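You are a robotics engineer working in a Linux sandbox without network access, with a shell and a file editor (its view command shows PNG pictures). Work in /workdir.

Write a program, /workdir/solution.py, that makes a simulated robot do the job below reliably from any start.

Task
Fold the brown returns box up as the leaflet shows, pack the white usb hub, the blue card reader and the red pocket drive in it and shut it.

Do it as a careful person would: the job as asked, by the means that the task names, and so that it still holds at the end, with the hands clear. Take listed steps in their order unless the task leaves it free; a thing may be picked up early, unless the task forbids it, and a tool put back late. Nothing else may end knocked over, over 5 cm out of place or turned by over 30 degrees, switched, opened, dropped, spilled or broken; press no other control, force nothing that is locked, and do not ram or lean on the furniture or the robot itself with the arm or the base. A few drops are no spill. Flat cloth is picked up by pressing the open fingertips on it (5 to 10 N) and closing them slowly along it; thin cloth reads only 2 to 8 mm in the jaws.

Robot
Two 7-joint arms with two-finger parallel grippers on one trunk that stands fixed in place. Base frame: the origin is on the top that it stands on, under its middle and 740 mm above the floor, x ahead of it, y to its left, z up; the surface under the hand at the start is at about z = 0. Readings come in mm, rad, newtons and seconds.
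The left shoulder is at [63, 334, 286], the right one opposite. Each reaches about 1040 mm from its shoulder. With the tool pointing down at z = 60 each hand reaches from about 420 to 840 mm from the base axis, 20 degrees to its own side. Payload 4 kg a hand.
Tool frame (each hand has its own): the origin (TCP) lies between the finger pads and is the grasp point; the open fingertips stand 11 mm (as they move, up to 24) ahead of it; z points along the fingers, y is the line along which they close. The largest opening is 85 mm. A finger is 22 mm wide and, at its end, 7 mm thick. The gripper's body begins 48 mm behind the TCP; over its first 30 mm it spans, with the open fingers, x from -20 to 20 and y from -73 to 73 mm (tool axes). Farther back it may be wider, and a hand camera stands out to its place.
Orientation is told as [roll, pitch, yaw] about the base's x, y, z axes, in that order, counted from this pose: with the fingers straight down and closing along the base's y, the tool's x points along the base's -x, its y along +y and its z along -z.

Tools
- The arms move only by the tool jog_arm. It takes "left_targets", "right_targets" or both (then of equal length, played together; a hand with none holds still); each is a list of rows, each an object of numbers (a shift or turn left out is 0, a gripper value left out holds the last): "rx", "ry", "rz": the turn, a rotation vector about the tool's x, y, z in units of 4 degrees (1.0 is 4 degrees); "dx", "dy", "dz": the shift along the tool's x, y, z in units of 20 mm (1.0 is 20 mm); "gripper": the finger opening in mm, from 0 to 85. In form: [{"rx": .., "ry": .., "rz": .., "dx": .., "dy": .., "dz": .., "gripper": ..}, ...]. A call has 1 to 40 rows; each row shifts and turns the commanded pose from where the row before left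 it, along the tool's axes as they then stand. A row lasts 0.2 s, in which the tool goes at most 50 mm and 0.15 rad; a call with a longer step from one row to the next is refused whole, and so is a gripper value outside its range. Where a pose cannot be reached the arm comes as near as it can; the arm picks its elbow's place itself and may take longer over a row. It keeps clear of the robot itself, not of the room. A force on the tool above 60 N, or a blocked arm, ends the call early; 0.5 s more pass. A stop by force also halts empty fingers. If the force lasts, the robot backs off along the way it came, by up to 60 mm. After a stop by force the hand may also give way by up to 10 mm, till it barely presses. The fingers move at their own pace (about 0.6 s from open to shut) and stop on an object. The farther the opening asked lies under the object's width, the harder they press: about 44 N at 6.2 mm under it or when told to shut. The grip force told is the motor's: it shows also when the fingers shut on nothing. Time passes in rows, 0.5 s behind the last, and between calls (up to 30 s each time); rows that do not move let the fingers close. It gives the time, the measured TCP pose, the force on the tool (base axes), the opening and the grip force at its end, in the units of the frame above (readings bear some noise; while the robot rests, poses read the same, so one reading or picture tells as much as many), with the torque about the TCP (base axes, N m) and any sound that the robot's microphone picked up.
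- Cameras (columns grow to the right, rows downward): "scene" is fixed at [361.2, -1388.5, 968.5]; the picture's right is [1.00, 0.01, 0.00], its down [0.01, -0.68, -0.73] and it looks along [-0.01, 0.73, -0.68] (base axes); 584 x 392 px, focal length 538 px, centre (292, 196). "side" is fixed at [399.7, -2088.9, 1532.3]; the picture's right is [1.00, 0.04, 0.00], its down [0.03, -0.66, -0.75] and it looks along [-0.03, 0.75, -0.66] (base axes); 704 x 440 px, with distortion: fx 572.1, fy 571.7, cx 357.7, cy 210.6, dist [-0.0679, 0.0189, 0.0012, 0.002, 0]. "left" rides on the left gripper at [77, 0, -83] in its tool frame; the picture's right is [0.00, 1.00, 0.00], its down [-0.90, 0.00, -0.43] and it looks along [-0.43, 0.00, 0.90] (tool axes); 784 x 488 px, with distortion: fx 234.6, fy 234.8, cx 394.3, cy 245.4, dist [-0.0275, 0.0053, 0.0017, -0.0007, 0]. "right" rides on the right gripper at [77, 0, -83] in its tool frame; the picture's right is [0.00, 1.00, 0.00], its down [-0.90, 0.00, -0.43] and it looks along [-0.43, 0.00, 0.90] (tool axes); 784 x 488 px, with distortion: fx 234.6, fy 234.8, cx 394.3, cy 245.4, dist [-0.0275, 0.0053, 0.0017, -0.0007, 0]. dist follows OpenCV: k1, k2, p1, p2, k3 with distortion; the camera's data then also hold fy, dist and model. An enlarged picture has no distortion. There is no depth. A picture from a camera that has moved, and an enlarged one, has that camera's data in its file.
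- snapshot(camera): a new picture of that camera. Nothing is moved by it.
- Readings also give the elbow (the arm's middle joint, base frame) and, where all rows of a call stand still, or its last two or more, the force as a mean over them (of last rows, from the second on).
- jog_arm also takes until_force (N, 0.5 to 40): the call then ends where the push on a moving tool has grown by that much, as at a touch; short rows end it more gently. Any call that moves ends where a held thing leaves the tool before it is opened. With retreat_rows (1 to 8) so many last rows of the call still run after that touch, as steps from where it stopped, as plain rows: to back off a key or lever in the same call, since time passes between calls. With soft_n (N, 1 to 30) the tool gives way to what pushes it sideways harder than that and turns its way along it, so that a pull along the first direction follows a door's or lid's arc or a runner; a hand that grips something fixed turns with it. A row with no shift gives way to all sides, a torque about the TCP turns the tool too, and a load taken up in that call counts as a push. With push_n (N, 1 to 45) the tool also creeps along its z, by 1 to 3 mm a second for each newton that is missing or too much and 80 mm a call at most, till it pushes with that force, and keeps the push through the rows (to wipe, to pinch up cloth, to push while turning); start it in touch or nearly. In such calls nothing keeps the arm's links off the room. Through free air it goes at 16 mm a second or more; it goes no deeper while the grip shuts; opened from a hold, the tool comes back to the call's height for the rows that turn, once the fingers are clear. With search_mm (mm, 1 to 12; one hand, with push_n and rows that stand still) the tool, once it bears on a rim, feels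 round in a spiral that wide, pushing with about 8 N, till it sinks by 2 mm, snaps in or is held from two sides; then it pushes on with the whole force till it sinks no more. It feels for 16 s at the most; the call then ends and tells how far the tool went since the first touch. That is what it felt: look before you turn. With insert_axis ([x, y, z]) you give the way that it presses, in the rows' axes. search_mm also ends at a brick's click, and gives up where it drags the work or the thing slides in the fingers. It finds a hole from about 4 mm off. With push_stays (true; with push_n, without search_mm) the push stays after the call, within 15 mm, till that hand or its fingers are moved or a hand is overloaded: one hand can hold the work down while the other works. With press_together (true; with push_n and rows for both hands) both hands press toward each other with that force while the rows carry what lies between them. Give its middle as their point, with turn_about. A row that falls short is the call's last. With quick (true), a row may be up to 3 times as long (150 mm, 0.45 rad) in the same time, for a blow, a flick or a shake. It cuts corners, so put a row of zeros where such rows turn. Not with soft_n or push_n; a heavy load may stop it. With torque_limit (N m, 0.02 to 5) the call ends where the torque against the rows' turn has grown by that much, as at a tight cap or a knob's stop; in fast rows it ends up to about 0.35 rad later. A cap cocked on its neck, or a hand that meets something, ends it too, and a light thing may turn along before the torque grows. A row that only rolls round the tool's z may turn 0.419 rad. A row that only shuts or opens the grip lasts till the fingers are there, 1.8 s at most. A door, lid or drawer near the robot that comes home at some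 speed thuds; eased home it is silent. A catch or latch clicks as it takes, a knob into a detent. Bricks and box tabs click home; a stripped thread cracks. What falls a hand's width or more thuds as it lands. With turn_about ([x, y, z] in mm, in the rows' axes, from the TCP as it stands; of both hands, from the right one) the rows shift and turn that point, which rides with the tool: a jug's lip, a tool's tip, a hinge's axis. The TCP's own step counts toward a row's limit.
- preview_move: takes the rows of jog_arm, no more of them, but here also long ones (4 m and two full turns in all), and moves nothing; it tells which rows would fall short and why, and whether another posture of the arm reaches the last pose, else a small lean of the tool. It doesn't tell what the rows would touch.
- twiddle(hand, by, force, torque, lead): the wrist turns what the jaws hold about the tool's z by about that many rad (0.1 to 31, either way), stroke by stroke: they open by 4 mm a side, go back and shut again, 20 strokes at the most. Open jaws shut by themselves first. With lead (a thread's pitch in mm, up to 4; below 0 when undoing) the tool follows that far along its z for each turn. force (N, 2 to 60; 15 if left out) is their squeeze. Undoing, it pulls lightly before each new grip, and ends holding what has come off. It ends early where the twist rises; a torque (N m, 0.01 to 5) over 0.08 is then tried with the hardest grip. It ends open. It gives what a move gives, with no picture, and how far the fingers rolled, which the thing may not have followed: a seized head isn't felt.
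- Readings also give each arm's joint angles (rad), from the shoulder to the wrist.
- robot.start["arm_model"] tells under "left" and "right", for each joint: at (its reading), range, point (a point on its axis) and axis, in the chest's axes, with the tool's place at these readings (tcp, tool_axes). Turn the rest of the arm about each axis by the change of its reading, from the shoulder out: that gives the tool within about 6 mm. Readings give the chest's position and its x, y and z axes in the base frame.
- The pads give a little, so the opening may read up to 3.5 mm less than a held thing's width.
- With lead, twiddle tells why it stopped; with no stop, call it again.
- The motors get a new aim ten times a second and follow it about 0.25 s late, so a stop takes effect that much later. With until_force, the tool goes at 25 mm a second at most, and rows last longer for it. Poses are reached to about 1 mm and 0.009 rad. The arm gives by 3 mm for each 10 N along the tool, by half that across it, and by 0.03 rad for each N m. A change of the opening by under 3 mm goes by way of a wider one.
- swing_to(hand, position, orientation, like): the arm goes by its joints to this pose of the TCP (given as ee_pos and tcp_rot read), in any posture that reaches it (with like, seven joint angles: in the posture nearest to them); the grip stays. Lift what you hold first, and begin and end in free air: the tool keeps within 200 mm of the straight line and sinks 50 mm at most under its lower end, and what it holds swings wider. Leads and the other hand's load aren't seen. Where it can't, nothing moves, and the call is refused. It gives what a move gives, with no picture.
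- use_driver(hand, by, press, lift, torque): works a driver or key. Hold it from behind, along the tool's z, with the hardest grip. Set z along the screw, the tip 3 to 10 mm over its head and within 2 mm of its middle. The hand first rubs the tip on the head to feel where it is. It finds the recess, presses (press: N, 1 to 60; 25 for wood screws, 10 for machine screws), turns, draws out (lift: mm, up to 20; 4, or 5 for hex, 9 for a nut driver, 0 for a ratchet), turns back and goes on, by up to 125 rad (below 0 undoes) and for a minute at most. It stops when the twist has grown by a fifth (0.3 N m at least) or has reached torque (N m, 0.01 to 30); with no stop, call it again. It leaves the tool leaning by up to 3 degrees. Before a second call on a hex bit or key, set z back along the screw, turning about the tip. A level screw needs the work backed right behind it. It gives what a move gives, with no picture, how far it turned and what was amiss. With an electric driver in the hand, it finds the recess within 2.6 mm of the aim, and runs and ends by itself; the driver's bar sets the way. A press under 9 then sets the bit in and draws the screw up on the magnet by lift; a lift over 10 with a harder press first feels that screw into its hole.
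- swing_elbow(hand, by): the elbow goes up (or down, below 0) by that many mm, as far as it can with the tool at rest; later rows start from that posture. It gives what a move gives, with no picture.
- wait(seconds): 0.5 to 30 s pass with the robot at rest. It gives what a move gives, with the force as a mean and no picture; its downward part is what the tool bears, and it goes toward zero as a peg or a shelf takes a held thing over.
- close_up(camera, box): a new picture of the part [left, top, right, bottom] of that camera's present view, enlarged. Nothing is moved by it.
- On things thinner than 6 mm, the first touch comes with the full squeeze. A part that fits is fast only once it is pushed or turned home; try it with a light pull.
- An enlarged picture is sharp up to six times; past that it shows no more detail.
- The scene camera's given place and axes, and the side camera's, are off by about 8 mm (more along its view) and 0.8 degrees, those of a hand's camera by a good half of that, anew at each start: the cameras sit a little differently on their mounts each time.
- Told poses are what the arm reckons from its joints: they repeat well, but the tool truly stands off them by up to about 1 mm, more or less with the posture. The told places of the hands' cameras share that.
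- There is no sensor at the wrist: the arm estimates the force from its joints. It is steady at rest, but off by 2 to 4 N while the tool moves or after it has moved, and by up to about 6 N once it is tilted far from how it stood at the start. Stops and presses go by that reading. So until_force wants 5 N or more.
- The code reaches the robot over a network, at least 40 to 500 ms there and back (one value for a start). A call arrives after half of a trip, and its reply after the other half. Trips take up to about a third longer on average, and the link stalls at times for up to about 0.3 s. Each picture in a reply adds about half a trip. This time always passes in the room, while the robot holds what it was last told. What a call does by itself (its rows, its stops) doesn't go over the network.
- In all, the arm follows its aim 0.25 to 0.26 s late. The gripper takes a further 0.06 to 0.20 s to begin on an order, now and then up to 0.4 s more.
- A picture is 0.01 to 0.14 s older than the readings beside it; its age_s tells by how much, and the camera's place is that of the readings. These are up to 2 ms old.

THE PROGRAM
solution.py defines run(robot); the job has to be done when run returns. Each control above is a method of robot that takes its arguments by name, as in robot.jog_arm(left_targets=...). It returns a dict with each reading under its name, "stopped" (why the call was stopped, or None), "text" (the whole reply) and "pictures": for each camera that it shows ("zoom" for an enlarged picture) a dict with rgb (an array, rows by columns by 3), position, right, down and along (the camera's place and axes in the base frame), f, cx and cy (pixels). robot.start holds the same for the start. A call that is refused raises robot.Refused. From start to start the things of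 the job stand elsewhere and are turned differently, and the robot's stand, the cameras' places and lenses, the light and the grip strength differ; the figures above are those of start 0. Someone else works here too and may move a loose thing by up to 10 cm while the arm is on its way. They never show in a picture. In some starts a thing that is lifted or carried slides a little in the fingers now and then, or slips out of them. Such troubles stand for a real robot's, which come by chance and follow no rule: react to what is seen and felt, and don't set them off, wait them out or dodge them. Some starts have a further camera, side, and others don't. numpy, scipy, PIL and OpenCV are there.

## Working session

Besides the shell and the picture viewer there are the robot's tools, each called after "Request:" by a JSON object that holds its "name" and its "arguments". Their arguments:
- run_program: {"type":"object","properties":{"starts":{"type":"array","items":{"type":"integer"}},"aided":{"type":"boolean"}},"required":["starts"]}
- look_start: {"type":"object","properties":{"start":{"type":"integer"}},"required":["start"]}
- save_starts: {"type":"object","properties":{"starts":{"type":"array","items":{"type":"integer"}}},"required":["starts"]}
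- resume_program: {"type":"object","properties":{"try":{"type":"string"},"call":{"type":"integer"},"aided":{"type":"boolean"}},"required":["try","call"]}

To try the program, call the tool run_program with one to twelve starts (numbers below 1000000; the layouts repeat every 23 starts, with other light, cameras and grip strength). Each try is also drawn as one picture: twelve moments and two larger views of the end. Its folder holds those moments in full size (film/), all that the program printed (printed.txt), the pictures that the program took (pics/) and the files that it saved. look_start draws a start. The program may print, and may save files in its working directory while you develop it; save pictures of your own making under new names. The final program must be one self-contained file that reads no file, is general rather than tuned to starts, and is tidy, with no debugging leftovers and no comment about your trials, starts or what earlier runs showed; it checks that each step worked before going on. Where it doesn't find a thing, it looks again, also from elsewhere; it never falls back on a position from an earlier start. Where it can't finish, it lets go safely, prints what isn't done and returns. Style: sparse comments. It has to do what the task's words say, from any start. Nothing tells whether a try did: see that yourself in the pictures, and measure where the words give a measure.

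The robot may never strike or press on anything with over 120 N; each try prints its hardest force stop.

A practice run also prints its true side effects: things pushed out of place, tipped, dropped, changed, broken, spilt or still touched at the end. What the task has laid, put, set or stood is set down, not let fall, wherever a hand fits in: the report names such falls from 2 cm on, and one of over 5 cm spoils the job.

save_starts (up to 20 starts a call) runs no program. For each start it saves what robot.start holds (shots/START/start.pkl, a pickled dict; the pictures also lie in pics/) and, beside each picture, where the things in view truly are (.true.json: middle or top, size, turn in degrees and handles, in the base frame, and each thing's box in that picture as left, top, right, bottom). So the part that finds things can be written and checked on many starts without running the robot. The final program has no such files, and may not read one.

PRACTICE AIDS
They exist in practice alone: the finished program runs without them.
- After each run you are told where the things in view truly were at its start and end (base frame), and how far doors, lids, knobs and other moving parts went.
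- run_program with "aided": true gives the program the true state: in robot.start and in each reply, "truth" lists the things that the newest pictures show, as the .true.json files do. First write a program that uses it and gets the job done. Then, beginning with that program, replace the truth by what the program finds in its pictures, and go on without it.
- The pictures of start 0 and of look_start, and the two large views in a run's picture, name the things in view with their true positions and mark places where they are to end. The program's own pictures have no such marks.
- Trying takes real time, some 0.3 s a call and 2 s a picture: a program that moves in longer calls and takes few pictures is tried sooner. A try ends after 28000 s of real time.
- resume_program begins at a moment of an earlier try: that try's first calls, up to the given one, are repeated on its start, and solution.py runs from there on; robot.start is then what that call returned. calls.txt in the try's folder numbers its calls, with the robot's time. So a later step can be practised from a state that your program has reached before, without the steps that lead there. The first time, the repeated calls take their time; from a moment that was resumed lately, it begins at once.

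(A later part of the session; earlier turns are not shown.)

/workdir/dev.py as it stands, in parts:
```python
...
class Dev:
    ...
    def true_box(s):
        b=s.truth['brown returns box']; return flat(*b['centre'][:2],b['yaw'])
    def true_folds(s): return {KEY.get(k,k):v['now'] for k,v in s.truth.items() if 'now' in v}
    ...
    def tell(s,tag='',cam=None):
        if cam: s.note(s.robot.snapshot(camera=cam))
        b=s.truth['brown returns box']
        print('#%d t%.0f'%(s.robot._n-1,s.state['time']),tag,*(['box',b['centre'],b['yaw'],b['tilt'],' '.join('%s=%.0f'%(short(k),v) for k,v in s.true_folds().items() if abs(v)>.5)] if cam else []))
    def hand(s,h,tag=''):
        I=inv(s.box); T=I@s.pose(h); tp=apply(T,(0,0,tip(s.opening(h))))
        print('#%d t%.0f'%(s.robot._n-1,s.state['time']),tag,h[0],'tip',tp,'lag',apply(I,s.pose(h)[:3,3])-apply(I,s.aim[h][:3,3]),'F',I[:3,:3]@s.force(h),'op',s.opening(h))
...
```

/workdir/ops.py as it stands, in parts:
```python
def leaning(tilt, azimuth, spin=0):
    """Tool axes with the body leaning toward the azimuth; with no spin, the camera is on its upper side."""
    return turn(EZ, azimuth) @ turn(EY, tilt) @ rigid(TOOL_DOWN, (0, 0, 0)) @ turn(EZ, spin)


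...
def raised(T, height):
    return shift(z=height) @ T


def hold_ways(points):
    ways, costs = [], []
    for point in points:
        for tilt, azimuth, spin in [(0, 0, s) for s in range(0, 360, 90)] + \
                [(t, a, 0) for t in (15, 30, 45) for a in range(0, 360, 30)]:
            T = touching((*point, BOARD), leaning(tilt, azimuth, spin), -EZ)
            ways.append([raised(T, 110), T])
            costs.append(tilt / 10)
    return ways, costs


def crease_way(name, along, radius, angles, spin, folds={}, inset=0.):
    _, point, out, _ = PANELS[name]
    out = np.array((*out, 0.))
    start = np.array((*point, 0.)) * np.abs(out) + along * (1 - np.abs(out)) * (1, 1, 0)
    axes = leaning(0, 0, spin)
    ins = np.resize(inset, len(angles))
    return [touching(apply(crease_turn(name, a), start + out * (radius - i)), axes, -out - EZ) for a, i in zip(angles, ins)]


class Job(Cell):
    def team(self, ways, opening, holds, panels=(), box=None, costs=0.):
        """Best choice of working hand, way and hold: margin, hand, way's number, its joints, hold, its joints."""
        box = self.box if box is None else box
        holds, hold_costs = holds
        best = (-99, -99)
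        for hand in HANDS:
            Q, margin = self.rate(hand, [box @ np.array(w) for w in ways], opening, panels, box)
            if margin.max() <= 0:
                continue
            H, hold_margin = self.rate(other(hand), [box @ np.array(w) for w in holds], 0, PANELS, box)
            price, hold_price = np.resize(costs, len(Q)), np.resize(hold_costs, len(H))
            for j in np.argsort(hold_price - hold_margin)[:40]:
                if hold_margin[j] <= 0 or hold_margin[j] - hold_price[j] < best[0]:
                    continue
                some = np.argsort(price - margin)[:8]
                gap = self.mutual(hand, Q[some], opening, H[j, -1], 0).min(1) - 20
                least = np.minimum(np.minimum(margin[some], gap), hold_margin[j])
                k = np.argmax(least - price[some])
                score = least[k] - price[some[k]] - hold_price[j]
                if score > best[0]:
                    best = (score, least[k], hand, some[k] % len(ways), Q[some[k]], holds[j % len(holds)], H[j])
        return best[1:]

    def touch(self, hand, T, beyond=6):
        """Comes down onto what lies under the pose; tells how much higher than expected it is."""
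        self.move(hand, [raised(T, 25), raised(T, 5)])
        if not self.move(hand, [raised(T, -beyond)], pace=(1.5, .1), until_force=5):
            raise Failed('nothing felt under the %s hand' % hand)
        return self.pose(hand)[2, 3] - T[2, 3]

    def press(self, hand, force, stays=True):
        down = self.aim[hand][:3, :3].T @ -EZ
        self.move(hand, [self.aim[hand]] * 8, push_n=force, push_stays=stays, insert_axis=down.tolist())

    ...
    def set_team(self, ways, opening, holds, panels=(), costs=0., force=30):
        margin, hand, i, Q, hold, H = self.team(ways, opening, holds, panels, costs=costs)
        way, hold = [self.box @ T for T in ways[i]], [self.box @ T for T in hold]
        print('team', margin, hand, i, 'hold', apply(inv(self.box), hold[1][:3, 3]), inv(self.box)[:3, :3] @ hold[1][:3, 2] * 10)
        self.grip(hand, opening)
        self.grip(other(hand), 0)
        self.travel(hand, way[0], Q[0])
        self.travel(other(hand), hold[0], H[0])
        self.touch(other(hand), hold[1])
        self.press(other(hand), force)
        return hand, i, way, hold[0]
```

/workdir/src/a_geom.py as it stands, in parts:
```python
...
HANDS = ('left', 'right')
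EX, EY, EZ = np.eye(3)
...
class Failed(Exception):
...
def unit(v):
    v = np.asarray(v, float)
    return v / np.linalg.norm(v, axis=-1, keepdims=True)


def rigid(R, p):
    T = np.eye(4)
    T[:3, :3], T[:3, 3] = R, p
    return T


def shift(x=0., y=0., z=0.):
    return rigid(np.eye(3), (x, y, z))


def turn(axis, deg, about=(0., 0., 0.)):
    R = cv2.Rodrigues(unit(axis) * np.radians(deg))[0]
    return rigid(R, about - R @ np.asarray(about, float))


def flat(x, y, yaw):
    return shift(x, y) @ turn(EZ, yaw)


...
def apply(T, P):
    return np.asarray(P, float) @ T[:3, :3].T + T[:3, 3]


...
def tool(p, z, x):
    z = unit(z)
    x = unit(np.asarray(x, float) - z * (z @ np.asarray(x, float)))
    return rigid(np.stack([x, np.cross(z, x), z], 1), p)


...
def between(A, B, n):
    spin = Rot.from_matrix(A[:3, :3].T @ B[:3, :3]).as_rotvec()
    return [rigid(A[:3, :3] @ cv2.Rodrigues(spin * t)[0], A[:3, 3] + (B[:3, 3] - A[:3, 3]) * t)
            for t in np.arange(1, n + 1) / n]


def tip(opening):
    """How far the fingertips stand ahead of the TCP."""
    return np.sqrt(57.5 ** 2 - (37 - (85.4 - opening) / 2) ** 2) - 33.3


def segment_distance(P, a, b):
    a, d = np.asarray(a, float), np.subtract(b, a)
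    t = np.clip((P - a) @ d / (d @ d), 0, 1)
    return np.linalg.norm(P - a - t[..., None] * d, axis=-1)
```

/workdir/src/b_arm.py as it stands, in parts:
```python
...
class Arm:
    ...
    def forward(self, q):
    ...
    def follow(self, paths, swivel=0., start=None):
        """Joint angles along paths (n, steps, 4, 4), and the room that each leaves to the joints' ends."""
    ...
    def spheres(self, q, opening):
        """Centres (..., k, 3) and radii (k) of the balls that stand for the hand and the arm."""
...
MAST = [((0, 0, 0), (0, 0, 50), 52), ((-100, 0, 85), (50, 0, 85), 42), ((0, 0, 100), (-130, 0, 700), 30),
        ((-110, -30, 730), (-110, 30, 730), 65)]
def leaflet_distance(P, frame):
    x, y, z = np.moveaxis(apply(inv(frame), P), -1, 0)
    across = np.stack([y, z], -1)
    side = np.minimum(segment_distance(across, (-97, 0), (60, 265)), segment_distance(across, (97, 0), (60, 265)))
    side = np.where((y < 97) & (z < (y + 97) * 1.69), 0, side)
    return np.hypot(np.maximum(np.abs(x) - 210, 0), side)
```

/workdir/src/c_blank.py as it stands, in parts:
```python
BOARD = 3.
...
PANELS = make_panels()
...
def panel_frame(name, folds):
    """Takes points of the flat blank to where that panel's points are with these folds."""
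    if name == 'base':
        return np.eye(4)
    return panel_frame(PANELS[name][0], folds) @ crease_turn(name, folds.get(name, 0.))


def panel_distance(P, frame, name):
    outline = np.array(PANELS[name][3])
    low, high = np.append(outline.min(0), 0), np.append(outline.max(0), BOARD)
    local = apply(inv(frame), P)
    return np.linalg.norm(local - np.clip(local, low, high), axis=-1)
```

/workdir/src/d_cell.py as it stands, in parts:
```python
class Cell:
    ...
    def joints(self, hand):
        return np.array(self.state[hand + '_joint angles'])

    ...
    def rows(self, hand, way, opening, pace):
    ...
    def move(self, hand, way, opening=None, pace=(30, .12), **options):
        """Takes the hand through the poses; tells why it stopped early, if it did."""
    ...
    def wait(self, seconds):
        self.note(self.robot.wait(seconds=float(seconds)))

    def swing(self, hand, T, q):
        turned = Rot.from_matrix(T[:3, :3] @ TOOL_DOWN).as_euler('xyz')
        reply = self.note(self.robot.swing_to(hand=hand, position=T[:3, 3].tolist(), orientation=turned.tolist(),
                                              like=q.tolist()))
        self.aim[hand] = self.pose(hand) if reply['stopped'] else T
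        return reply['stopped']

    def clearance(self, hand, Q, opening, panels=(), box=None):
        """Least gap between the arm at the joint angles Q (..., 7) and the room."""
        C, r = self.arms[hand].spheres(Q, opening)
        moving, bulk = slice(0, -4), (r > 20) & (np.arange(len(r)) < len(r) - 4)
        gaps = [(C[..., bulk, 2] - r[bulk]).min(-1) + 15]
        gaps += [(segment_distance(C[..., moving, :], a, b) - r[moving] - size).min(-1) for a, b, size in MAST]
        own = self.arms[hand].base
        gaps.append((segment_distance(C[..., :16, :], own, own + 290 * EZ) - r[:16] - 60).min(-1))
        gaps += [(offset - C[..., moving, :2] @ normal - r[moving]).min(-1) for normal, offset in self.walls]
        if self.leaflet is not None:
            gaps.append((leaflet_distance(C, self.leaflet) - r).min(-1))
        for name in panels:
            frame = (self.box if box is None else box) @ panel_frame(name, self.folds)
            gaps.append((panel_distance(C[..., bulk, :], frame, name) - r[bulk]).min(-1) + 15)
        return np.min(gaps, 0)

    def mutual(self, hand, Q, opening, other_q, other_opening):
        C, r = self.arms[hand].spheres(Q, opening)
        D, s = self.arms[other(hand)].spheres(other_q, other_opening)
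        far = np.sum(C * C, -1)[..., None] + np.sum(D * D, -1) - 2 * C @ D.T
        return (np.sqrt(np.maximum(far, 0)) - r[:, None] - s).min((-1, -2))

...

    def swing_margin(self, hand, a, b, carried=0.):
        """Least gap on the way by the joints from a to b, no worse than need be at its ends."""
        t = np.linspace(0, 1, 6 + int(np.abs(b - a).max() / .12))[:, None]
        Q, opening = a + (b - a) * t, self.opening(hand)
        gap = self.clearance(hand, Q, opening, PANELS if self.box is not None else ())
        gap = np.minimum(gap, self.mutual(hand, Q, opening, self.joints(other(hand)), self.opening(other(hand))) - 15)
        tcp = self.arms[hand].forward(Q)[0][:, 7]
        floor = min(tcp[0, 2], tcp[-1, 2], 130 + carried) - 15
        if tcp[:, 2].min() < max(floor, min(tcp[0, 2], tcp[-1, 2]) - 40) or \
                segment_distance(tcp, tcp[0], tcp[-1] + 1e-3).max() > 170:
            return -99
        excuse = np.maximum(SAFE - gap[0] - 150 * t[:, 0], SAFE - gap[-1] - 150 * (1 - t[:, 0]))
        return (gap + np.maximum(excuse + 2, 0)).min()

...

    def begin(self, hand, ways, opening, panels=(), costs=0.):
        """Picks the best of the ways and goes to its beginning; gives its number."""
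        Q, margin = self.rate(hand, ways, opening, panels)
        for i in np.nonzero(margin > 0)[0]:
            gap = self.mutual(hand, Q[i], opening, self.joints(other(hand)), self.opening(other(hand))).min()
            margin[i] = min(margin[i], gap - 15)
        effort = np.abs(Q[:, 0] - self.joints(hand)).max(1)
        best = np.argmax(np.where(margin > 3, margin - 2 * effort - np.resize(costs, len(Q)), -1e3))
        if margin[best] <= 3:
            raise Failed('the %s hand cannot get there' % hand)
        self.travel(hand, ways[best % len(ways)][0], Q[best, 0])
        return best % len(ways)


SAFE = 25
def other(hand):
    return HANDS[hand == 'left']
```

```bash
cd /workdir; python3 - <<'E'
s=open('ops.py').read()
a=s.index('def crease_way'); b=s.index('class Job')
s=s[:a]+'''def crease_frame(name, along):
    """On the crease of the flat panel: x outward, z up."""
    _, point, out, _ = PANELS[name]
    place = np.where(out, point, along)
    return shift(*place, BOARD / 2) @ turn(EZ, np.degrees(np.arctan2(out[1], out[0])))


class Scoop:
    """Poses, in a crease's frame, that raise a flat panel: one finger lifts its edge by friction, the other gets
    under it and pushes it round."""
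    OPENING, LIFT = 40, 9.

    def __init__(self, length, spin, first, lean=15):
        self.length, self.spin, self.first, self.lean = length, spin, first, lean
        self.half = self.OPENING / 2 + 3.5
        self.lifted = np.degrees(self.LIFT / length)

    def pose(self, angle, radius, finger, depth, yaw=0., roll=0., lean=0.):
        point = apply(turn(-EY, angle), (radius, 0, -BOARD / 2)) + EY * finger * self.first * self.half
        return shift(*point) @ turn(EY, lean) @ turn(EX, roll * self.first) @ turn(EZ, yaw * self.first) @ \\
            shift(11, -finger * self.first * self.half, tip(self.OPENING) - depth) @ leaning(0, 0, self.spin)

    def at_edge(self, inset):
        return self.pose(0, self.length - inset, 1, 0, 5)

    def lift(self, inset):
        roll = np.degrees((self.LIFT - 1.5) / (2 * self.half))
        way = [self.pose(self.lifted * t, self.length - inset, 1, 0, 5, roll * max(0, t * 1.2 - .2)) for t in (.17, .6, 1)]
        way.append(self.pose(self.lifted, self.length - inset, 1, 0, 0, roll))
        way.append(self.pose(self.lifted, self.length - inset, -1, self.LIFT - 1.5, -4, roll))
        return way

    def push(self, angle, inset=0.):
        t = np.clip((angle - self.lifted) / 25, 0, 1)
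        roll = np.degrees((self.LIFT - 1.5) / (2 * self.half)) * (1 - t)
        depth = np.interp(angle, (45, 70), (self.LIFT - 1.5, 13))
        inset = inset * np.interp(angle, (25, 55), (1, 0))
        if angle + self.lean >= 90:
            return self.pose(angle, self.length - depth, -1, 0, 0, 0, self.lean)
        return self.pose(angle, self.length - inset, -1, depth, -4 * (1 - t), roll, self.lean * t)

    def outline(self, last):
        way = [self.at_edge(-8), self.lift(0)[-1]] + [self.push(a) for a in (40, (40 + last) / 2, last)]
        return [raised(way[0], 120)] + way + [raised(way[-1], 90)]


'''+s[b:]
s=s.replace('''        self.press(other(hand), force)
''','''        self.hold(other(hand), force)
''')
s+='''
    def hold(self, hand, force):
        T = self.aim[hand]
        z = T[:3, 2]
        give = force * .8 * -z[2] * z * (1, 1, 0)
        self.move(hand, [shift(*(-give * .8 - EZ * force * .8 * (.3 + .8 * (1 - z[2] ** 2)))) @ T], pace=(3, .1))
        self.press(hand, force)

    def scoop(self, hand, frame, scoop, last):
        frame = raised(frame, self.touch(hand, frame @ scoop.at_edge(-8)))
        inset = 7
        self.move(hand, [raised(frame @ scoop.at_edge(i), z) for i, z in ((-8, -.3), (0, -.5), (inset, -2))], pace=(3, .1))
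        for _ in range(5):
            lag = frame[:3, 0] @ (self.pose(hand)[:3, 3] - self.aim[hand][:3, 3])
            self.hand(hand, 'pre')
            if lag > 6:
                break
            inset += 7.5 - lag
            self.move(hand, [raised(frame @ scoop.at_edge(inset), -2)], pace=(2, .1))
        frame = frame @ shift(lag - inset)
        self.move(hand, [frame @ T for T in scoop.lift(lag)], pace=(2, .03)); self.hand(hand, 'over'); self.tell('', hand)
        angles = np.linspace(scoop.lifted, last, int(last / 6))[1:]
        for part in np.array_split(angles, 4):
            self.move(hand, [frame @ scoop.push(a, lag) for a in part], pace=(3, .05)); self.hand(hand, int(part[-1])); self.tell('', hand)
        return frame
'''
s=s.replace("costs.append(tilt / 10)","costs.append(tilt / 3)")
open('ops.py','w').write(s)
E
cat > e1.py <<'E'
class X(Dev,Job): pass
def run(robot):
    x=X(robot); x.leaflet=flat(420,-53,-55); x.box=flat(402,-477,42); h='right'
    x.move(h,[raised(x.aim[h],120)])
    s=1; name=('side',s)
    V=[(y,Scoop(53.5,sp,f)) for y in(20,-10) for sp in(0,180) for f in(1,-1)]
    ways=[[crease_frame(name,y)@T for T in sc.outline(133)] for y,sc in V]
    h,i,w,back=x.set_team(ways,40,hold_ways([(-s*40,30),(-s*40,60)]))
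    x.hand(other(h),'hold'); x.tell('',h); x.box=x.true_box()
    y,sc=V[i]
    F=x.scoop(h,x.box@crease_frame(name,y),sc,133)
    x.hand(other(h))
    for t in (0,20,40,60):
        x.move(h,[F@sc.push(a) for a in(100,115,133)],pace=(5,.1))
        for k in range(t//20): x.wait(20)
        x.hand(h,'held')
        x.move(h,[F@sc.push(a) for a in(115,100,80,62)],pace=(5,.1)); x.tell(t,h)
        x.wait(10); x.tell('later',h)
        x.move(h,[F@sc.push(a) for a in(80,)],pace=(5,.1))
E
./m
```

```text
(no output)
```

Request:
{"name": "resume_program", "arguments": {"try": "runs/025_start22", "call": 39, "aided": true}}

```text
start 22: the program crashed; ended at 103 s after 4 calls; force stops 0; side effects: none; picture: runs/028_start22/film.png
truly, at the start (base frame, mm): brown returns box middle [245.0, -306.0, 2.0], turned 44.0 degrees; white usb hub middle [475.0, -635.0, 9.0], turned 104.0 degrees; brown returns box inside top [244.0, -305.0, 3.0], turned 44.0 degrees; blue card reader middle [448.0, -490.0, 9.0], turned -36.0 degrees; red pocket drive middle [559.0, -428.0, 8.0], turned -60.0 degrees; box leaflet middle [420.0, -53.0, 133.0], turned -55.0 degrees; brown returns box inner wall middle [361.0, -427.0, 2.0], turned to -0.0 degrees (shut 90.0, open 0.0); brown returns box wall top middle [340.0, -405.0, 2.0], turned to -0.0 degrees (shut 90.0, open 0.0); brown returns box front wall middle [320.0, -384.0, 2.0], turned to -0.0 degrees (shut 90.0, open 0.0); brown returns box left front ear middle [231.0, -469.0, 2.0], turned to -0.0 degrees (shut 90.0, open 0.0); brown returns box right front ear middle [408.0, -298.0, 2.0], turned to -0.0 degrees (shut 90.0, open 0.0); brown returns box right side middle [333.0, -220.0, 2.0], turned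 to 0.0 degrees (shut 90.0, open 0.0)
truly, at the end (base frame, mm): brown returns box middle [402.0, -477.0, 2.0], turned 42.0 degrees; white usb hub middle [523.0, -806.0, 9.0], turned 45.0 degrees; brown returns box inside top [401.0, -476.0, 3.0], turned 42.0 degrees; blue card reader middle [594.0, -721.0, 9.0], turned -135.0 degrees; red pocket drive middle [707.0, -396.0, 8.0], turned -135.0 degrees; brown returns box right side middle [494.0, -395.0, 2.0], turned to 0.3 degrees (shut 90.0, open 0.0); brown returns box right front ear middle [565.0, -476.0, 2.0], turned to 0.1 degrees (shut 90.0, open 0.0); brown returns box right back ear middle [422.0, -315.0, 2.0], turned to 0.1 degrees (shut 90.0, open 0.0); brown returns box front wall middle [474.0, -558.0, 2.0], turned to -0.0 degrees (shut 90.0, open 0.0); brown returns box back wall middle [330.0, -396.0, 2.0], turned to 0.0 degrees (shut 90.0, open 0.0); brown returns box wall top middle [494.0, -580.0, 2.0], turned to 0.3 degrees (shut 90.0, open 0.0); brown returns box right lid wing middle [343.0, -242.0, 2.0], turned to 0.1 degrees (shut 90.0, open 0.0); brown returns box inner wall middle [514.0, -602.0, 2.0], turned to 0.1 degrees (shut 90.0, open 0.0); box leaflet middle [420.0, -53.0, 133.0], turned -55.0 degrees; brown returns box lid middle [261.0, -320.0, 2.0], turned to -0.0 degrees (shut 90.0, open 0.0); brown returns box left side middle [310.0, -559.0, 2.0], turned to 0.2 degrees (shut 90.0, open 0.0)
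truly, parts that move: brown returns box inner wall turns from 90 (shut) to 0 (open) degrees: -0 at the start, -0 to 0.1 on the way, 0.1 at the end; brown returns box wall top turns from 90 (shut) to 0 (open) degrees: -0 at the start, -0 to 0.3 on the way, 0.3 at the end; brown returns box front wall turns from 90 (shut) to 0 (open) degrees: -0 at the start, -0 to -0 on the way, -0 at the end; brown returns box left front ear turns from 90 (shut) to 0 (open) degrees: -0 at the start, -0 to 0.1 on the way, 0.1 at the end; brown returns box right front ear turns from 90 (shut) to 0 (open) degrees: -0 at the start, -0 to 0.1 on the way, 0.1 at the end; brown returns box right side turns from 90 (shut) to 0 (open) degrees: 0 at the start, 0 to 0.3 on the way, 0.3 at the end; brown returns box left side turns from 90 (shut) to 0 (open) degrees: 0.2 at the start, 0.2 to 0.2 on the way, 0.2 at the end; brown returns box back wall turns from 90 (shut) to 0 (open) degrees: 0 at the start, 0 to 0 on the way, 0 at the end
team 36.68928415028907 right 7 hold [-38.8  62.1  29.2] [-2.5 -4.3 -8.7]
Traceback (most recent call last):
  File "solution.py", line 604, in run
    h,i,w,back=x.set_team(ways,40,hold_ways([(-s*40,30),(-s*40,60)]))
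               ~~~~~~~~~~^^^^^^^^^^^^^^^^^^^^^^^^^^^^^^^^^^^^^^^^^^^^
  File "solution.py", line 568, in set_team
    self.travel(other(hand), hold[0], H[0])
    ~~~~~~~~~~~^^^^^^^^^^^^^^^^^^^^^^^^^^^^
  File "solution.py", line 376, in travel
    raise Failed('no free way for the %s hand' % hand)
<run_path>.Failed: no free way for the left hand
```

```bash
cd /workdir; python3 - <<'E'
s=open('src/d_cell.py').read()
a=s.index('    def clearance'); b=s.index('    def mutual')
s=s[:a]+'''    def clearance(self, hand, Q, opening, panels=(), box=None, fingers=False):
        """Least gap between the arm at the joint angles Q (..., 7) and the room."""
        C, r = self.arms[hand].spheres(Q, opening)
        C, r = C[..., :-4, :], r[:-4]
        own = self.arms[hand].base
        gaps = [(segment_distance(C, a, b) - r - size).min(-1) for a, b, size in MAST]
        gaps.append((segment_distance(C[..., :16, :], own, own + 290 * EZ) - r[:16] - 60).min(-1))
        gaps += [(offset - C[..., :2] @ normal - r).min(-1) for normal, offset in self.walls]
        if self.leaflet is not None:
            gaps.append((leaflet_distance(C, self.leaflet) - r).min(-1))
        near, slack = (np.arange(len(r)) < 16, -10) if fingers else ((r > 20) & (np.arange(len(r)) < 16), 15)
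        gaps.append((C[..., 2] - r)[..., near | (r > 20)].min(-1) + slack - 15 * fingers)
        for name in panels:
            frame = (self.box if box is None else box) @ panel_frame(name, self.folds)
            gaps.append((panel_distance(C[..., near, :], frame, name) - r[near]).min(-1) + slack)
        return np.min(gaps, 0)

'''+s[b:]
a=s.index('    def swing_margin'); b=s.index('    def begin')
s=s[:a]+'''    def can_swing(self, hand, a, b):
        """Whether the way by the joints from a to b is free, or at least nowhere tighter than at its ends."""
        length = np.abs(b - a)[:6].max() + np.abs(b - a)[6] / 4
        t = np.linspace(0, 1, 4 + int(length / .07))
        Q, opening = a + (b - a) * t[:, None], self.opening(hand)
        tcp = self.arms[hand].forward(Q)[0][:, 7]
        if tcp[:, 2].min() < min(tcp[0, 2], tcp[-1, 2]) - 35 or segment_distance(tcp, tcp[0], tcp[-1] + 1e-3).max() > 150:
            return False
        gap = self.free_space(hand, Q)
        return bool((gap > np.minimum(SAFE, np.minimum(gap[0] + 40 * length * t, gap[-1] + 40 * length * (1 - t))) - 3).all())

    def free_space(self, hand, Q):
        opening = self.opening(hand)
        return np.minimum(self.clearance(hand, Q, opening, PANELS if self.box is not None else (), fingers=True),
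                          self.mutual(hand, Q, opening, self.joints(other(hand)), self.opening(other(hand))) - 15)

    def route(self, hand, a, b):
        """Postures between a and b, from two trees that grow toward each other."""
        if self.can_swing(hand, a, b):
            return []
        arm, rng = self.arms[hand], np.random.default_rng(1)
        trees = [[[a]], [[b]]]
        for i in range(900):
            mine, theirs = trees[i % 2], trees[1 - i % 2]
            branch = mine[rng.integers(len(mine)) * (rng.random() < .7)]
            q = branch[-1] + ((b, a)[i % 2] - branch[-1]) * rng.uniform(0, .7, 7) * rng.integers(2)
            q = q + rng.normal(0, rng.uniform(0, .1 + i / 2500), 7)
            P, _, R = arm.forward(q[None])
            Q, room = arm.follow(rigid(R[0], P[0, 7] + EZ * rng.uniform(0, 200))[None, None], start=q)
            q = Q[0, 0]
            if room[0] < .08 or self.free_space(hand, Q[0])[0] < SAFE + 10 or not self.can_swing(hand, branch[-1], q):
                continue
            mine.append(branch + [q])
            for rest in sorted(theirs, key=lambda r: np.abs(r[-1] - q).max() + len(r) / 3)[:3]:
                if self.can_swing(hand, q, rest[-1]):
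                    way = (mine[-1] + rest[::-1])[::-1 if i % 2 else 1]
                    for k in range(len(way) - 2, 0, -1):
                        if self.can_swing(hand, way[k - 1], way[k + 1]):
                            del way[k]
                    return way[1:-1]
        raise Failed('no free way for the %s hand' % hand)

    def travel(self, hand, T, q):
        """Goes to the pose T in the posture q by a free way."""
        legs = []
        for via in self.route(hand, self.joints(hand), q):
            P, _, R = self.arms[hand].forward(via[None])
            legs.append((rigid(R[0], P[0, 7]), via))
        for pose, posture in legs + [(T, q)]:
            if self.swing(hand, pose, posture):
                raise Failed('the %s arm was stopped on its way' % hand)

'''+s[b:]
open('src/d_cell.py','w').write(s)
E
./m
```

```text
(no output)
```

Request:
{"name": "resume_program", "arguments": {"try": "runs/025_start22", "call": 39, "aided": true}}

```text
start 22: the program ran to its end; ended at 349 s after 56 calls; force stops 0; side effects: ret box is still touched; ret box right side is still touched; picture: runs/029_start22/film.png
truly, at the start (base frame, mm): brown returns box middle [245.0, -306.0, 2.0], turned 44.0 degrees; white usb hub middle [475.0, -635.0, 9.0], turned 104.0 degrees; brown returns box inside top [244.0, -305.0, 3.0], turned 44.0 degrees; blue card reader middle [448.0, -490.0, 9.0], turned -36.0 degrees; red pocket drive middle [559.0, -428.0, 8.0], turned -60.0 degrees; box leaflet middle [420.0, -53.0, 133.0], turned -55.0 degrees; brown returns box inner wall middle [361.0, -427.0, 2.0], turned to -0.0 degrees (shut 90.0, open 0.0); brown returns box wall top middle [340.0, -405.0, 2.0], turned to -0.0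 degrees (shut 90.0, open 0.0); brown returns box front wall middle [320.0, -384.0, 2.0], turned to -0.0 degrees (shut 90.0, open 0.0); brown returns box left front ear middle [231.0, -469.0, 2.0], turned to -0.0 degrees (shut 90.0, open 0.0); brown returns box right front ear middle [408.0, -298.0, 2.0], turned to -0.0 degrees (shut 90.0, open 0.0); brown returns box right side middle [333.0, -220.0, 2.0], turned to 0.0 degrees (shut 90.0, open 0.0)
truly, at the end (base frame, mm): brown returns box middle [402.0, -483.0, 1.0], turned 41.0 degrees; white usb hub middle [523.0, -806.0, 9.0], turned 45.0 degrees; brown returns box inside top [401.0, -482.0, 3.0], turned 41.0 degrees; blue card reader middle [594.0, -721.0, 9.0], turned -135.0 degrees; red pocket drive middle [707.0, -396.0, 8.0], turned -135.0 degrees; brown returns box right side middle [479.0, -417.0, 28.0], turned to 79.2 degrees (shut 90.0, open 0.0); brown returns box back wall middle [332.0, -401.0, 2.0], turned to 0.3 degrees (shut 90.0, open 0.0); brown returns box left back ear middle [239.0, -482.0, 2.0], turned to 0.4 degrees (shut 90.0, open 0.0); brown returns box left side middle [309.0, -564.0, 2.0], turned to 0.3 degrees (shut 90.0, open 0.0); brown returns box right front ear middle [549.0, -499.0, 28.0], turned to 0.1 degrees (shut 90.0, open 0.0); brown returns box right back ear middle [409.0, -336.0, 27.0], turned to -0.1 degrees (shut 90.0, open 0.0); brown returns box lid middle [264.0, -323.0, 2.0], turned to -0.3 degrees (shut 90.0, open 0.0); brown returns box left lid wing middle [177.0, -394.0, 2.0], turned to 0.0 degrees (shut 90.0, open 0.0); brown returns box front wall middle [473.0, -566.0, 2.0], turned to 0.0 degrees (shut 90.0, open 0.0); brown returns box wall top middle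 [492.0, -588.0, 2.0], turned to 0.2 degrees (shut 90.0, open 0.0); brown returns box left front ear middle [379.0, -645.0, 2.0], turned to 0.1 degrees (shut 90.0, open 0.0)
truly, parts that move: brown returns box inner wall turns from 90 (shut) to 0 (open) degrees: -0 at the start, -0 to 0.1 on the way, 0.1 at the end; brown returns box wall top turns from 90 (shut) to 0 (open) degrees: -0 at the start, -0 to 0.3 on the way, 0.2 at the end; brown returns box front wall turns from 90 (shut) to 0 (open) degrees: -0 at the start, -0 to 0.1 on the way, 0 at the end; brown returns box left front ear turns from 90 (shut) to 0 (open) degrees: -0 at the start, -0 to 0.2 on the way, 0.1 at the end; brown returns box right front ear turns from 90 (shut) to 0 (open) degrees: -0 at the start, -0 to 0.1 on the way, 0.1 at the end; brown returns box right side turns from 90 (shut) to 0 (open) degrees: 0 at the start, 0 to 131.3 on the way, 79.2 at the end; brown returns box left side turns from 90 (shut) to 0 (open) degrees: 0.2 at the start, 0.2 to 0.3 on the way, 0.3 at the end; brown returns box back wall turns from 90 (shut) to 0 (open) degrees: 0 at the start, 0 to 0.3 on the way, 0.3 at the end
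team 36.68928415028907 right 7 hold [-38.8  62.1  29.2] [-2.5 -4.3 -8.7]
#11 t124 hold l tip [-43.6  53.5   8. ] lag [0. 0. 0.] F [ 3.  11.1 29.6] op 0.0
#12 t124  box [402.0, -476.0, 2.0] 42.0 0 
#15 t130 pre r tip [160.7 -11.9   0.1] lag [ 4.5 -0.8  2.1] F [ 9.5 -2.5  1.8] op 40.0
#16 t132 pre r tip [159.7 -12.7   0.3] lag [ 6.4 -1.6  2.3] F [11.2 -4.4  0.6] op 40.0
#17 t135 over r tip [157.6 -11.    5. ] lag [ 5.  -0.7  1. ] F [ 9.5 -3.7 -1.9] op 39.3
#18 t135  box [401.0, -481.0, 2.0] 41.0 0 side+=10
#19 t139 44 r tip [140.7 -10.4  26.2] lag [ 1.6 -0.2 -0.3] F [ 4.8 -2.3 -1.7] op 39.5
#20 t139  box [401.0, -481.0, 2.0] 41.0 0 side+=43
#21 t142 74 r tip [116.8  -9.5  37.6] lag [0.6 0.6 0.5] F [ 6.8 -1.9  0.6] op 39.5
#22 t142  box [401.0, -481.0, 1.0] 41.0 0 side+=73
#23 t145 103 r tip [96.8 -9.4 39.2] lag [1.3 0.7 0.9] F [ 5.1  0.3 -0.3] op 39.5
#24 t145  box [401.0, -481.0, 1.0] 41.0 0 side+=101
#25 t148 133 r tip [77.5 -9.2 30.7] lag [0.5 0.8 1.4] F [3.3 1.7 4.8] op 40.0
#26 t148  box [401.0, -481.0, 1.0] 41.0 0 side+=131
#26 t148  l tip [-47.8  50.2   8.3] lag [-3.4 -2.4  0.1] F [ 0.3  6.2 29.9] op 0.0
#27 t151 held r tip [77.7 -9.4 29.3] lag [0.7 0.6 0.1] F [3.9 1.1 2.3] op 39.5
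#29 t155 0 box [401.0, -482.0, 1.0] 41.0 0 side+=71
#31 t166 later box [401.0, -482.0, 1.0] 41.0 0 side+=71
#34 t191 held r tip [77.7 -9.6 29.6] lag [0.7 0.5 0.4] F [3.8 0.8 1.1] op 39.5
#36 t194 20 box [402.0, -482.0, 1.0] 41.0 0 side+=78
#38 t206 later box [402.0, -482.0, 1.0] 41.0 0 side+=78
#42 t252 held r tip [77.5 -9.9 29.6] lag [0.6 0.2 0.4] F [3.2 0.2 0.2] op 39.5
#44 t255 40 box [402.0, -483.0, 1.0] 41.0 0 side+=78
#46 t266 later box [402.0, -483.0, 1.0] 41.0 0 side+=78
#51 t333 held r tip [77.2 -9.9 29.7] lag [0.2 0.3 0.5] F [4.8 1.  0.5] op 39.5
#53 t336 60 box [402.0, -483.0, 1.0] 41.0 0 side+=78
#55 t347 later box [402.0, -483.0, 1.0] 41.0 0 side+=78
```

```bash
cd /workdir; python3 - <<'E'
s=open('ops.py').read()
s=s.replace('''        angles = np.linspace(scoop.lifted, last, int(last / 6))[1:]
        for part in np.array_split(angles, 4):
            self.move(hand, [frame @ scoop.push(a, lag) for a in part], pace=(3, .05)); self.hand(hand, int(part[-1])); self.tell('', hand)
''','''        angles = np.linspace(scoop.lifted, last, int(last / 5))[1:]
        self.move(hand, [frame @ scoop.push(a, lag) for a in angles], pace=(6, .05)); self.hand(hand, last)
''').replace("; self.hand(hand, 'over'); self.tell('', hand)","").replace("            self.hand(hand, 'pre')\n","")
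s+='''
    def leave(self, hand, height=100):
        self.move(hand, [raised(self.pose(hand), height)])

    def look(self, hand, tag=''):
        self.tell(tag, hand)
        self.box = self.true_box()
        self.folds.update(self.true_folds())

    def fold_side(self, s):
        name = ('side', s)
        V = [(y, Scoop(53.5, sp, f)) for y in (20, -10) for sp in (0, 180) for f in (1, -1)]
        ways = [[crease_frame(name, y) @ T for T in sc.outline(133)] for y, sc in V]
        h, i, w, back = self.set_team(ways, 40, hold_ways([(-s * 30, 30), (-s * 30, 60)]))
        self.look(h)
        y, sc = V[i]
        F = self.scoop(h, self.box @ crease_frame(name, y), sc, 136)
        self.wait(10); self.look(h)
        self.move(h, [F @ sc.push(a) for a in (115, 100, 85, 70)], pace=(8, .1))
        self.leave(h); self.look(h, 'side'); self.leave(other(h))

    def fold_ear(self, s, e):
        name = ('ear', s, e)
        def way(spin, slant, angles):
            grip = turn(EZ, slant, (s * 131, e * 122, 0)) @ tool((s * (131 + tip(3)), e * 122, BOARD / 2), -s * EX, spin * EY)
            return [panel_frame(name, {**self.folds, name: a}) @ grip for a in angles]
        V = [(sp, sl) for sp in (1, -1) for sl in (0, 15, -15)]
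        ways = [way(*v, (0, 0, 35, 70, 105, 145, 90)) for v in V]
        for w in ways:
            w[0], w[-1] = w[0] @ shift(z=-80), w[-1] @ shift(z=-80)
        holds = hold_ways([(-s * 40, -e * 30), (0, 108), (0, 170), (0, 240), (0, -108), (0, -165)])
        h, i, w, back = self.set_team(ways, 30, holds, costs=[0, 4, 4], force=18)
        self.look(h)
        W = lambda a: [self.box @ T for T in way(*V[i], a)]
        self.move(h, [W([0])[0] @ shift(z=-40), W([0])[0]], pace=(15, .1))
        print('grip', self.grip(h, 0)); self.hand(h)
        self.move(h, W(range(0, 146, 5)), pace=(15, .1)); self.hand(h)
        self.wait(6); self.look(h)
        self.move(h, W(range(140, 84, -5)), pace=(15, .1))
        self.grip(h, 25)
        self.move(h, [self.aim[h] @ shift(z=-80)]); self.look(h, 'ear'); self.leave(other(h))
'''
open('ops.py','w').write(s)
E
cat > e1.py <<'E'
class X(Dev,Job): pass
def run(robot):
    x=X(robot); x.leaflet=flat(420,-53,-55); h='right'
    x.move(h,[shift(10,9)@x.aim[h]]); x.leave(h); x.leave('left'); x.look(h)
    x.fold_side(-1)
    for e in(-1,1):
        for s in(1,-1): x.fold_ear(s,e)
E
./m
```

```text
(no output)
```

Request:
{"name": "resume_program", "arguments": {"try": "runs/029_start22", "call": 76, "aided": true}}

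```text
start 22: the program crashed; ended at 370 s after 67 calls; force stops 0; side effects: none; picture: runs/030_start22/film.png
truly, at the start (base frame, mm): brown returns box middle [245.0, -306.0, 2.0], turned 44.0 degrees; white usb hub middle [475.0, -635.0, 9.0], turned 104.0 degrees; brown returns box inside top [244.0, -305.0, 3.0], turned 44.0 degrees; blue card reader middle [448.0, -490.0, 9.0], turned -36.0 degrees; red pocket drive middle [559.0, -428.0, 8.0], turned -60.0 degrees; box leaflet middle [420.0, -53.0, 133.0], turned -55.0 degrees; brown returns box inner wall middle [361.0, -427.0, 2.0], turned to -0.0 degrees (shut 90.0, open 0.0); brown returns box wall top middle [340.0, -405.0, 2.0], turned to -0.0 degrees (shut 90.0, open 0.0); brown returns box front wall middle [320.0, -384.0, 2.0], turned to -0.0 degrees (shut 90.0, open 0.0); brown returns box left front ear middle [231.0, -469.0, 2.0], turned to -0.0 degrees (shut 90.0, open 0.0); brown returns box right front ear middle [408.0, -298.0, 2.0], turned to -0.0 degrees (shut 90.0, open 0.0); brown returns box right side middle [333.0, -220.0, 2.0], turned to 0.0 degrees (shut 90.0, open 0.0)
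truly, at the end (base frame, mm): brown returns box middle [402.0, -476.0, 2.0], turned 42.0 degrees; white usb hub middle [523.0, -806.0, 9.0], turned 45.0 degrees; brown returns box inside top [401.0, -475.0, 3.0], turned 42.0 degrees; blue card reader middle [594.0, -721.0, 9.0], turned -135.0 degrees; red pocket drive middle [707.0, -396.0, 8.0], turned -135.0 degrees; brown returns box lid middle [261.0, -319.0, 2.0], turned to 0.4 degrees (shut 90.0, open 0.0); brown returns box lid flap middle [195.0, -246.0, 2.0], turned to 0.1 degrees (shut 90.0, open 0.0); brown returns box right lid wing middle [342.0, -242.0, 2.0], turned to 0.1 degrees (shut 90.0, open 0.0); brown returns box left lid wing middle [175.0, -392.0, 2.0], turned to 0.1 degrees (shut 90.0, open 0.0); brown returns box back wall middle [330.0, -396.0, 2.0], turned to -0.5 degrees (shut 90.0, open 0.0); brown returns box right back ear middle [406.0, -328.0, 28.0], turned to -0.1 degrees (shut 90.0, open 0.0); brown returns box left back ear middle [255.0, -465.0, 28.0], turned to -0.4 degrees (shut 90.0, open 0.0); brown returns box right side middle [478.0, -408.0, 28.0], turned to 77.3 degrees (shut 90.0, open 0.0); brown returns box left side middle [327.0, -544.0, 28.0], turned to 79.5 degrees (shut 90.0, open 0.0); box leaflet middle [420.0, -53.0, 133.0], turned -55.0 degrees; brown returns box right front ear middle [511.0, -487.0, 34.0], turned to 84.9 degrees (shut 90.0, open 0.0)
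truly, parts that move: brown returns box inner wall turns from 90 (shut) to 0 (open) degrees: -0 at the start, -0 to 0.1 on the way, 0 at the end; brown returns box wall top turns from 90 (shut) to 0 (open) degrees: -0 at the start, -0 to 0.3 on the way, 0.2 at the end; brown returns box front wall turns from 90 (shut) to 0 (open) degrees: -0 at the start, -0 to 0.2 on the way, 0.2 at the end; brown returns box left front ear turns from 90 (shut) to 0 (open) degrees: -0 at the start, -0.1 to 145.3 on the way, 85.1 at the end; brown returns box right front ear turns from 90 (shut) to 0 (open) degrees: -0 at the start, -0 to 145.4 on the way, 84.9 at the end; brown returns box right side turns from 90 (shut) to 0 (open) degrees: 0 at the start, 0 to 131.3 on the way, 77.3 at the end; brown returns box left side turns from 90 (shut) to 0 (open) degrees: 0.2 at the start, 0.2 to 134.2 on the way, 79.5 at the end; brown returns box back wall turns from 90 (shut) to 0 (open) degrees: 0 at the start, -0.6 to 0.3 on the way, -0.5 at the end
1.0] 42.0 0 side+=78 side-=134
#24 t264 side box [404.0, -477.0, 1.0] 42.0 0 side+=78 side-=80
team 38.2 right 0 hold [ -3.8 167.8  28.9] [-2.2 -1.3 -9.7]
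#34 t292  box [401.0, -473.0, 2.0] 42.0 0 side+=77 side-=79
grip 2.9
#36 t295  r tip [ 104.2 -122.2   35.5] lag [ 0.1 -0.1  0.4] F [ 1.3 -0.  -0.4] op 2.9
#37 t302  r tip [ 80.4 -42.7  41.1] lag [ 1.1 -0.6  0.5] F [-1.5 -0.9 -0.7] op 2.9
#39 t309  box [402.0, -474.0, 2.0] 42.0 0 side+=77 side-=79 ear+-=145
#43 t315 ear box [403.0, -474.0, 2.0] 42.0 0 side+=77 side-=79 ear+-=85
team 40.0 right 3 hold [ -0.  240.   26.9] [  0.   0. -10.]
#53 t338  box [403.0, -475.0, 2.0] 42.0 0 side+=77 side-=79 ear+-=85
grip 2.9
#55 t342  r tip [-102.9 -122.1   35.8] lag [-0.  -0.1  0.4] F [0.  0.  0.7] op 2.9
#56 t349  r tip [-79.2 -43.3  40.5] lag [-1.2 -1.3  0.4] F [ 2.  -3.9  1.8] op 3.1
#58 t356  box [403.0, -476.0, 2.0] 42.0 0 side+=77 side-=80 ear+-=85 ear--=145
#62 t362 ear box [402.0, -477.0, 2.0] 42.0 0 side+=77 back=-1 side-=80 ear+-=85 ear--=85
team 24.270083158818764 right 3 hold [ -2.2 236.2  28.9] [-1.3 -2.2 -9.7]
Traceback (most recent call last):
  File "solution.py", line 649, in run
    for s in(1,-1): x.fold_ear(s,e)
                    ~~~~~~~~~~^^^^^
  File "solution.py", line 633, in fold_ear
    h, i, w, back = self.set_team(ways, 30, holds, costs=[0, 4, 4], force=18)
                    ~~~~~~~~~~~~~^^^^^^^^^^^^^^^^^^^^^^^^^^^^^^^^^^^^^^^^^^^^
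  File "solution.py", line 574, in set_team
    self.travel(hand, way[0], Q[0])
    ~~~~~~~~~~~^^^^^^^^^^^^^^^^^^^^
  File "solution.py", line 385, in travel
    if self.swing(hand, pose, posture):
       ~~~~~~~~~~^^^^^^^^^^^^^^^^^^^^^
  File "solution.py", line 298, in swing
    reply = self.note(self.robot.swing_to(hand=hand, position=T[:3, 3].tolist(), orientation=turned.tolist(),
                      ~~~~~~~~~~~~~~~~~~~^^^^^^^^^^^^^^^^^^^^^^^^^^^^^^^^^^^^^^^^^^^^^^^^^^^^^^^^^^^^^^^^^^^^
Refused: it found no way there; nothing moved
```

```bash
cd /workdir; python3 - <<'E'
s=open('ops.py').read()
s=s.replace('''        self.travel(hand, way[0], Q[0])
        self.travel(other(hand), hold[0], H[0])
''','''        self.travel_both({hand: (way[0], Q[0]), other(hand): (hold[0], H[0])})
''')
s=s.replace('''                gap = self.mutual(hand, Q[some], opening, H[j, -1], 0).min(1) - 20
''','''                gap = np.minimum(self.mutual(hand, Q[some], opening, H[j, -1], 0).min(1),
                                 self.mutual(hand, Q[some][:, [0, -1]], opening, H[j, 0], 0).min(1)) - 20
''')
open('ops.py','w').write(s)
s=open('src/d_cell.py').read()
s=s.replace('''    def begin(''','''    def in_the_way(self, hand, q):
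        return 40 - self.mutual(hand, q, self.opening(hand), self.joints(other(hand)), self.opening(other(hand)))

    def make_way(self, hand, others, opening):
        """Takes the hand to a near place that is well clear of the other arm's postures."""
        here = self.pose(hand)
        back = unit((self.arms[hand].base - here[:3, 3]) * (1, 1, 0))
        ways = [[shift(*apply(turn(EZ, a), back * r), ) @ shift(z=z) @ here]
                for a in range(0, 360, 30) for r in (80, 160, 260, 380) for z in (20, 120, 220)]
        Q, room = self.arms[hand].follow(np.array([between(here, w[0], 4) for w in ways]), start=self.joints(hand))
        Q = Q[:, -1]
        gap = np.minimum(self.free_space(hand, Q), room * 200)
        for q in others:
            gap = np.minimum(gap, self.mutual(hand, Q, self.opening(hand), q, opening) - 30)
        best = np.argmax(np.minimum(gap, 50) - 8 * np.abs(Q - self.joints(hand)).max(1))
        if gap[best] < 15:
            raise Failed('the %s hand cannot make way' % hand)
        self.travel(hand, ways[best][0], Q[best])

    def travel_both(self, goals):
        first = min(HANDS, key=lambda h: self.in_the_way(h, goals[h][1]))
        if self.in_the_way(first, goals[first][1]) > 0:
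            self.make_way(other(first), [goals[first][1]], self.opening(first))
        for hand in first, other(first):
            self.travel(hand, *goals[hand])

    def begin(''')
open('src/d_cell.py','w').write(s)
E
tail -4 runs/030_start22/calls.txt
cat > e1.py <<'E'
class X(Dev,Job): pass
def run(robot):
    x=X(robot); x.leaflet=flat(420,-53,-55); h='right'
    x.look(h); x.look('left')
    import re
    R,L=x.pose('right'),x.pose('left')
    for hh in HANDS:
      for dz in(0,100,200):
        for yaw in(0,60,-60):
            A=x.pose(hh); G=rigid((turn(EZ,yaw)@A)[:3,:3],x.pose(other(hh))[:3,3]+dz*EZ)
            way=between(A,G,30); rep=robot.preview_move(**{hh+'_targets':x.rows(hh,way,None,(99,9))})
            Q,_=x.arms[hh].follow(np.array([way]),start=x.joints(hh))
            gap=x.mutual(hh,Q[0],x.opening(hh),x.joints(other(hh)),x.opening(other(hh)))
            m=re.search(r'rows? (\d+)',rep['text']); k=int(m.group(1))-1 if m else 29
            print(hh,dz,yaw,gap[max(0,k-1):k+1],rep['text'][:150] if dz==yaw==0 else 'other arm' in rep['text'])
    for s in(1,-1): x.fold_ear(s,1)
E
./m
```

```text
139 363.9 s jog_arm
140 365.2 s jog_arm
141 366.1 s jog_arm
142 369.9 s swing_to
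```

Request:
{"name": "resume_program", "arguments": {"try": "runs/030_start22", "call": 140, "aided": true}}

```text
start 22: the program crashed; ended at 371 s after 20 calls; force stops 0; side effects: none; picture: runs/031_start22/film.png
truly, at the start (base frame, mm): brown returns box middle [245.0, -306.0, 2.0], turned 44.0 degrees; white usb hub middle [475.0, -635.0, 9.0], turned 104.0 degrees; brown returns box inside top [244.0, -305.0, 3.0], turned 44.0 degrees; blue card reader middle [448.0, -490.0, 9.0], turned -36.0 degrees; red pocket drive middle [559.0, -428.0, 8.0], turned -60.0 degrees; box leaflet middle [420.0, -53.0, 133.0], turned -55.0 degrees; brown returns box inner wall middle [361.0, -427.0, 2.0], turned to -0.0 degrees (shut 90.0, open 0.0); brown returns box wall top middle [340.0, -405.0, 2.0], turned to -0.0 degrees (shut 90.0, open 0.0); brown returns box front wall middle [320.0, -384.0, 2.0], turned to -0.0 degrees (shut 90.0, open 0.0); brown returns box left front ear middle [231.0, -469.0, 2.0], turned to -0.0 degrees (shut 90.0, open 0.0); brown returns box right front ear middle [408.0, -298.0, 2.0], turned to -0.0 degrees (shut 90.0, open 0.0); brown returns box right side middle [333.0, -220.0, 2.0], turned to 0.0 degrees (shut 90.0, open 0.0)
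truly, at the end (base frame, mm): brown returns box middle [402.0, -476.0, 2.0], turned 42.0 degrees; white usb hub middle [523.0, -806.0, 9.0], turned 45.0 degrees; brown returns box inside top [401.0, -475.0, 3.0], turned 42.0 degrees; blue card reader middle [594.0, -721.0, 9.0], turned -135.0 degrees; red pocket drive middle [707.0, -396.0, 8.0], turned -135.0 degrees; brown returns box left front ear middle [402.0, -585.0, 33.0], turned to 85.1 degrees (shut 90.0, open 0.0); brown returns box lid middle [261.0, -319.0, 2.0], turned to 0.4 degrees (shut 90.0, open 0.0); brown returns box lid flap middle [195.0, -246.0, 2.0], turned to 0.1 degrees (shut 90.0, open 0.0); brown returns box left side middle [327.0, -544.0, 28.0], turned to 79.5 degrees (shut 90.0, open 0.0); brown returns box right lid wing middle [342.0, -242.0, 2.0], turned to 0.1 degrees (shut 90.0, open 0.0); brown returns box left lid wing middle [175.0, -392.0, 2.0], turned to 0.1 degrees (shut 90.0, open 0.0); brown returns box front wall middle [475.0, -557.0, 2.0], turned to 0.2 degrees (shut 90.0, open 0.0); brown returns box back wall middle [330.0, -396.0, 2.0], turned to -0.5 degrees (shut 90.0, open 0.0); brown returns box wall top middle [495.0, -579.0, 2.0], turned to 0.2 degrees (shut 90.0, open 0.0); brown returns box inner wall middle [514.0, -601.0, 2.0], turned to 0.0 degrees (shut 90.0, open 0.0); brown returns box right back ear middle [406.0, -328.0, 28.0], turned to -0.1 degrees (shut 90.0, open 0.0)
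truly, parts that move: brown returns box inner wall turns from 90 (shut) to 0 (open) degrees: -0 at the start, -0 to 0.1 on the way, 0 at the end; brown returns box wall top turns from 90 (shut) to 0 (open) degrees: -0 at the start, -0 to 0.2 on the way, 0.2 at the end; brown returns box front wall turns from 90 (shut) to 0 (open) degrees: -0 at the start, -0 to 0.2 on the way, 0.2 at the end; brown returns box left front ear turns from 90 (shut) to 0 (open) degrees: -0 at the start, -0.1 to 145.3 on the way, 85.1 at the end; brown returns box right front ear turns from 90 (shut) to 0 (open) degrees: -0 at the start, -0 to 145.4 on the way, 84.9 at the end; brown returns box right side turns from 90 (shut) to 0 (open) degrees: 0 at the start, 0 to 77.7 on the way, 77.3 at the end; brown returns box back wall turns from 90 (shut) to 0 (open) degrees: 0.2 at the start, -0.6 to 0.3 on the way, -0.5 at the end; brown returns box left back ear turns from 90 (shut) to 0 (open) degrees: 0.3 at the start, -0.4 to 0.3 on the way, -0.4 at the end
#1 t365  box [402.0, -476.0, 2.0] 42.0 0 ear--=85 side-=80
#2 t365  box [402.0, -476.0, 2.0] 42.0 0 ear--=85 side-=80
left 0 0 [101.1  96.4] left hand would fall short: row 7, 8, 9, 10, 11, 12, 13, 14, 15, 16, 17, 18, 19, 20, 21, 22, 23, 24, 25, 26, 27, 28, 29, 30 (row 7: joint 4 at its end
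left 0 60 [101.2 107.8] False
left 0 -60 [101.   87.3] False
left 100 0 [102.1 102.1] False
left 100 60 [103.1 103.1] False
left 100 -60 [97.2 97.2] False
left 200 0 [97.4 97.6] False
left 200 60 [ 97.5 106.1] False
left 200 -60 [97.3 89.8] False
right 0 0 [2.5 2.5] right hand would fall short: row 24, 25, 26, 27, 28, 29, 30 (row 24: joint 4 at its end (1 is at the shoulder); short by 11.0 mm and 0.0 rad; no clear
right 0 60 [-51. -51.] True
right 0 -60 [30.4 30.4] False
right 100 0 [-21.5 -31.6] True
right 100 60 [ -4.1 -14.2] True
right 100 -60 [ -5.  -16.1] True
right 200 0 [ -6.5 -16.7] True
right 200 60 [ -4.1 -13.1] True
right 200 -60 [ 2.9 -7.3] True
Traceback (most recent call last):
  File "solution.py", line 684, in run
    for s in(1,-1): x.fold_ear(s,1)
                    ~~~~~~~~~~^^^^^
  File "solution.py", line 659, in fold_ear
    h, i, w, back = self.set_team(ways, 30, holds, costs=[0, 4, 4], force=18)
                    ~~~~~~~~~~~~~^^^^^^^^^^^^^^^^^^^^^^^^^^^^^^^^^^^^^^^^^^^^
  File "solution.py", line 596, in set_team
    margin, hand, i, Q, hold, H = self.team(ways, opening, holds, panels, costs=costs)
    ^^^^^^^^^^^^^^^^^^^^^^^^^^^
ValueError: not enough values to unpack (expected 6, got 1)
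```

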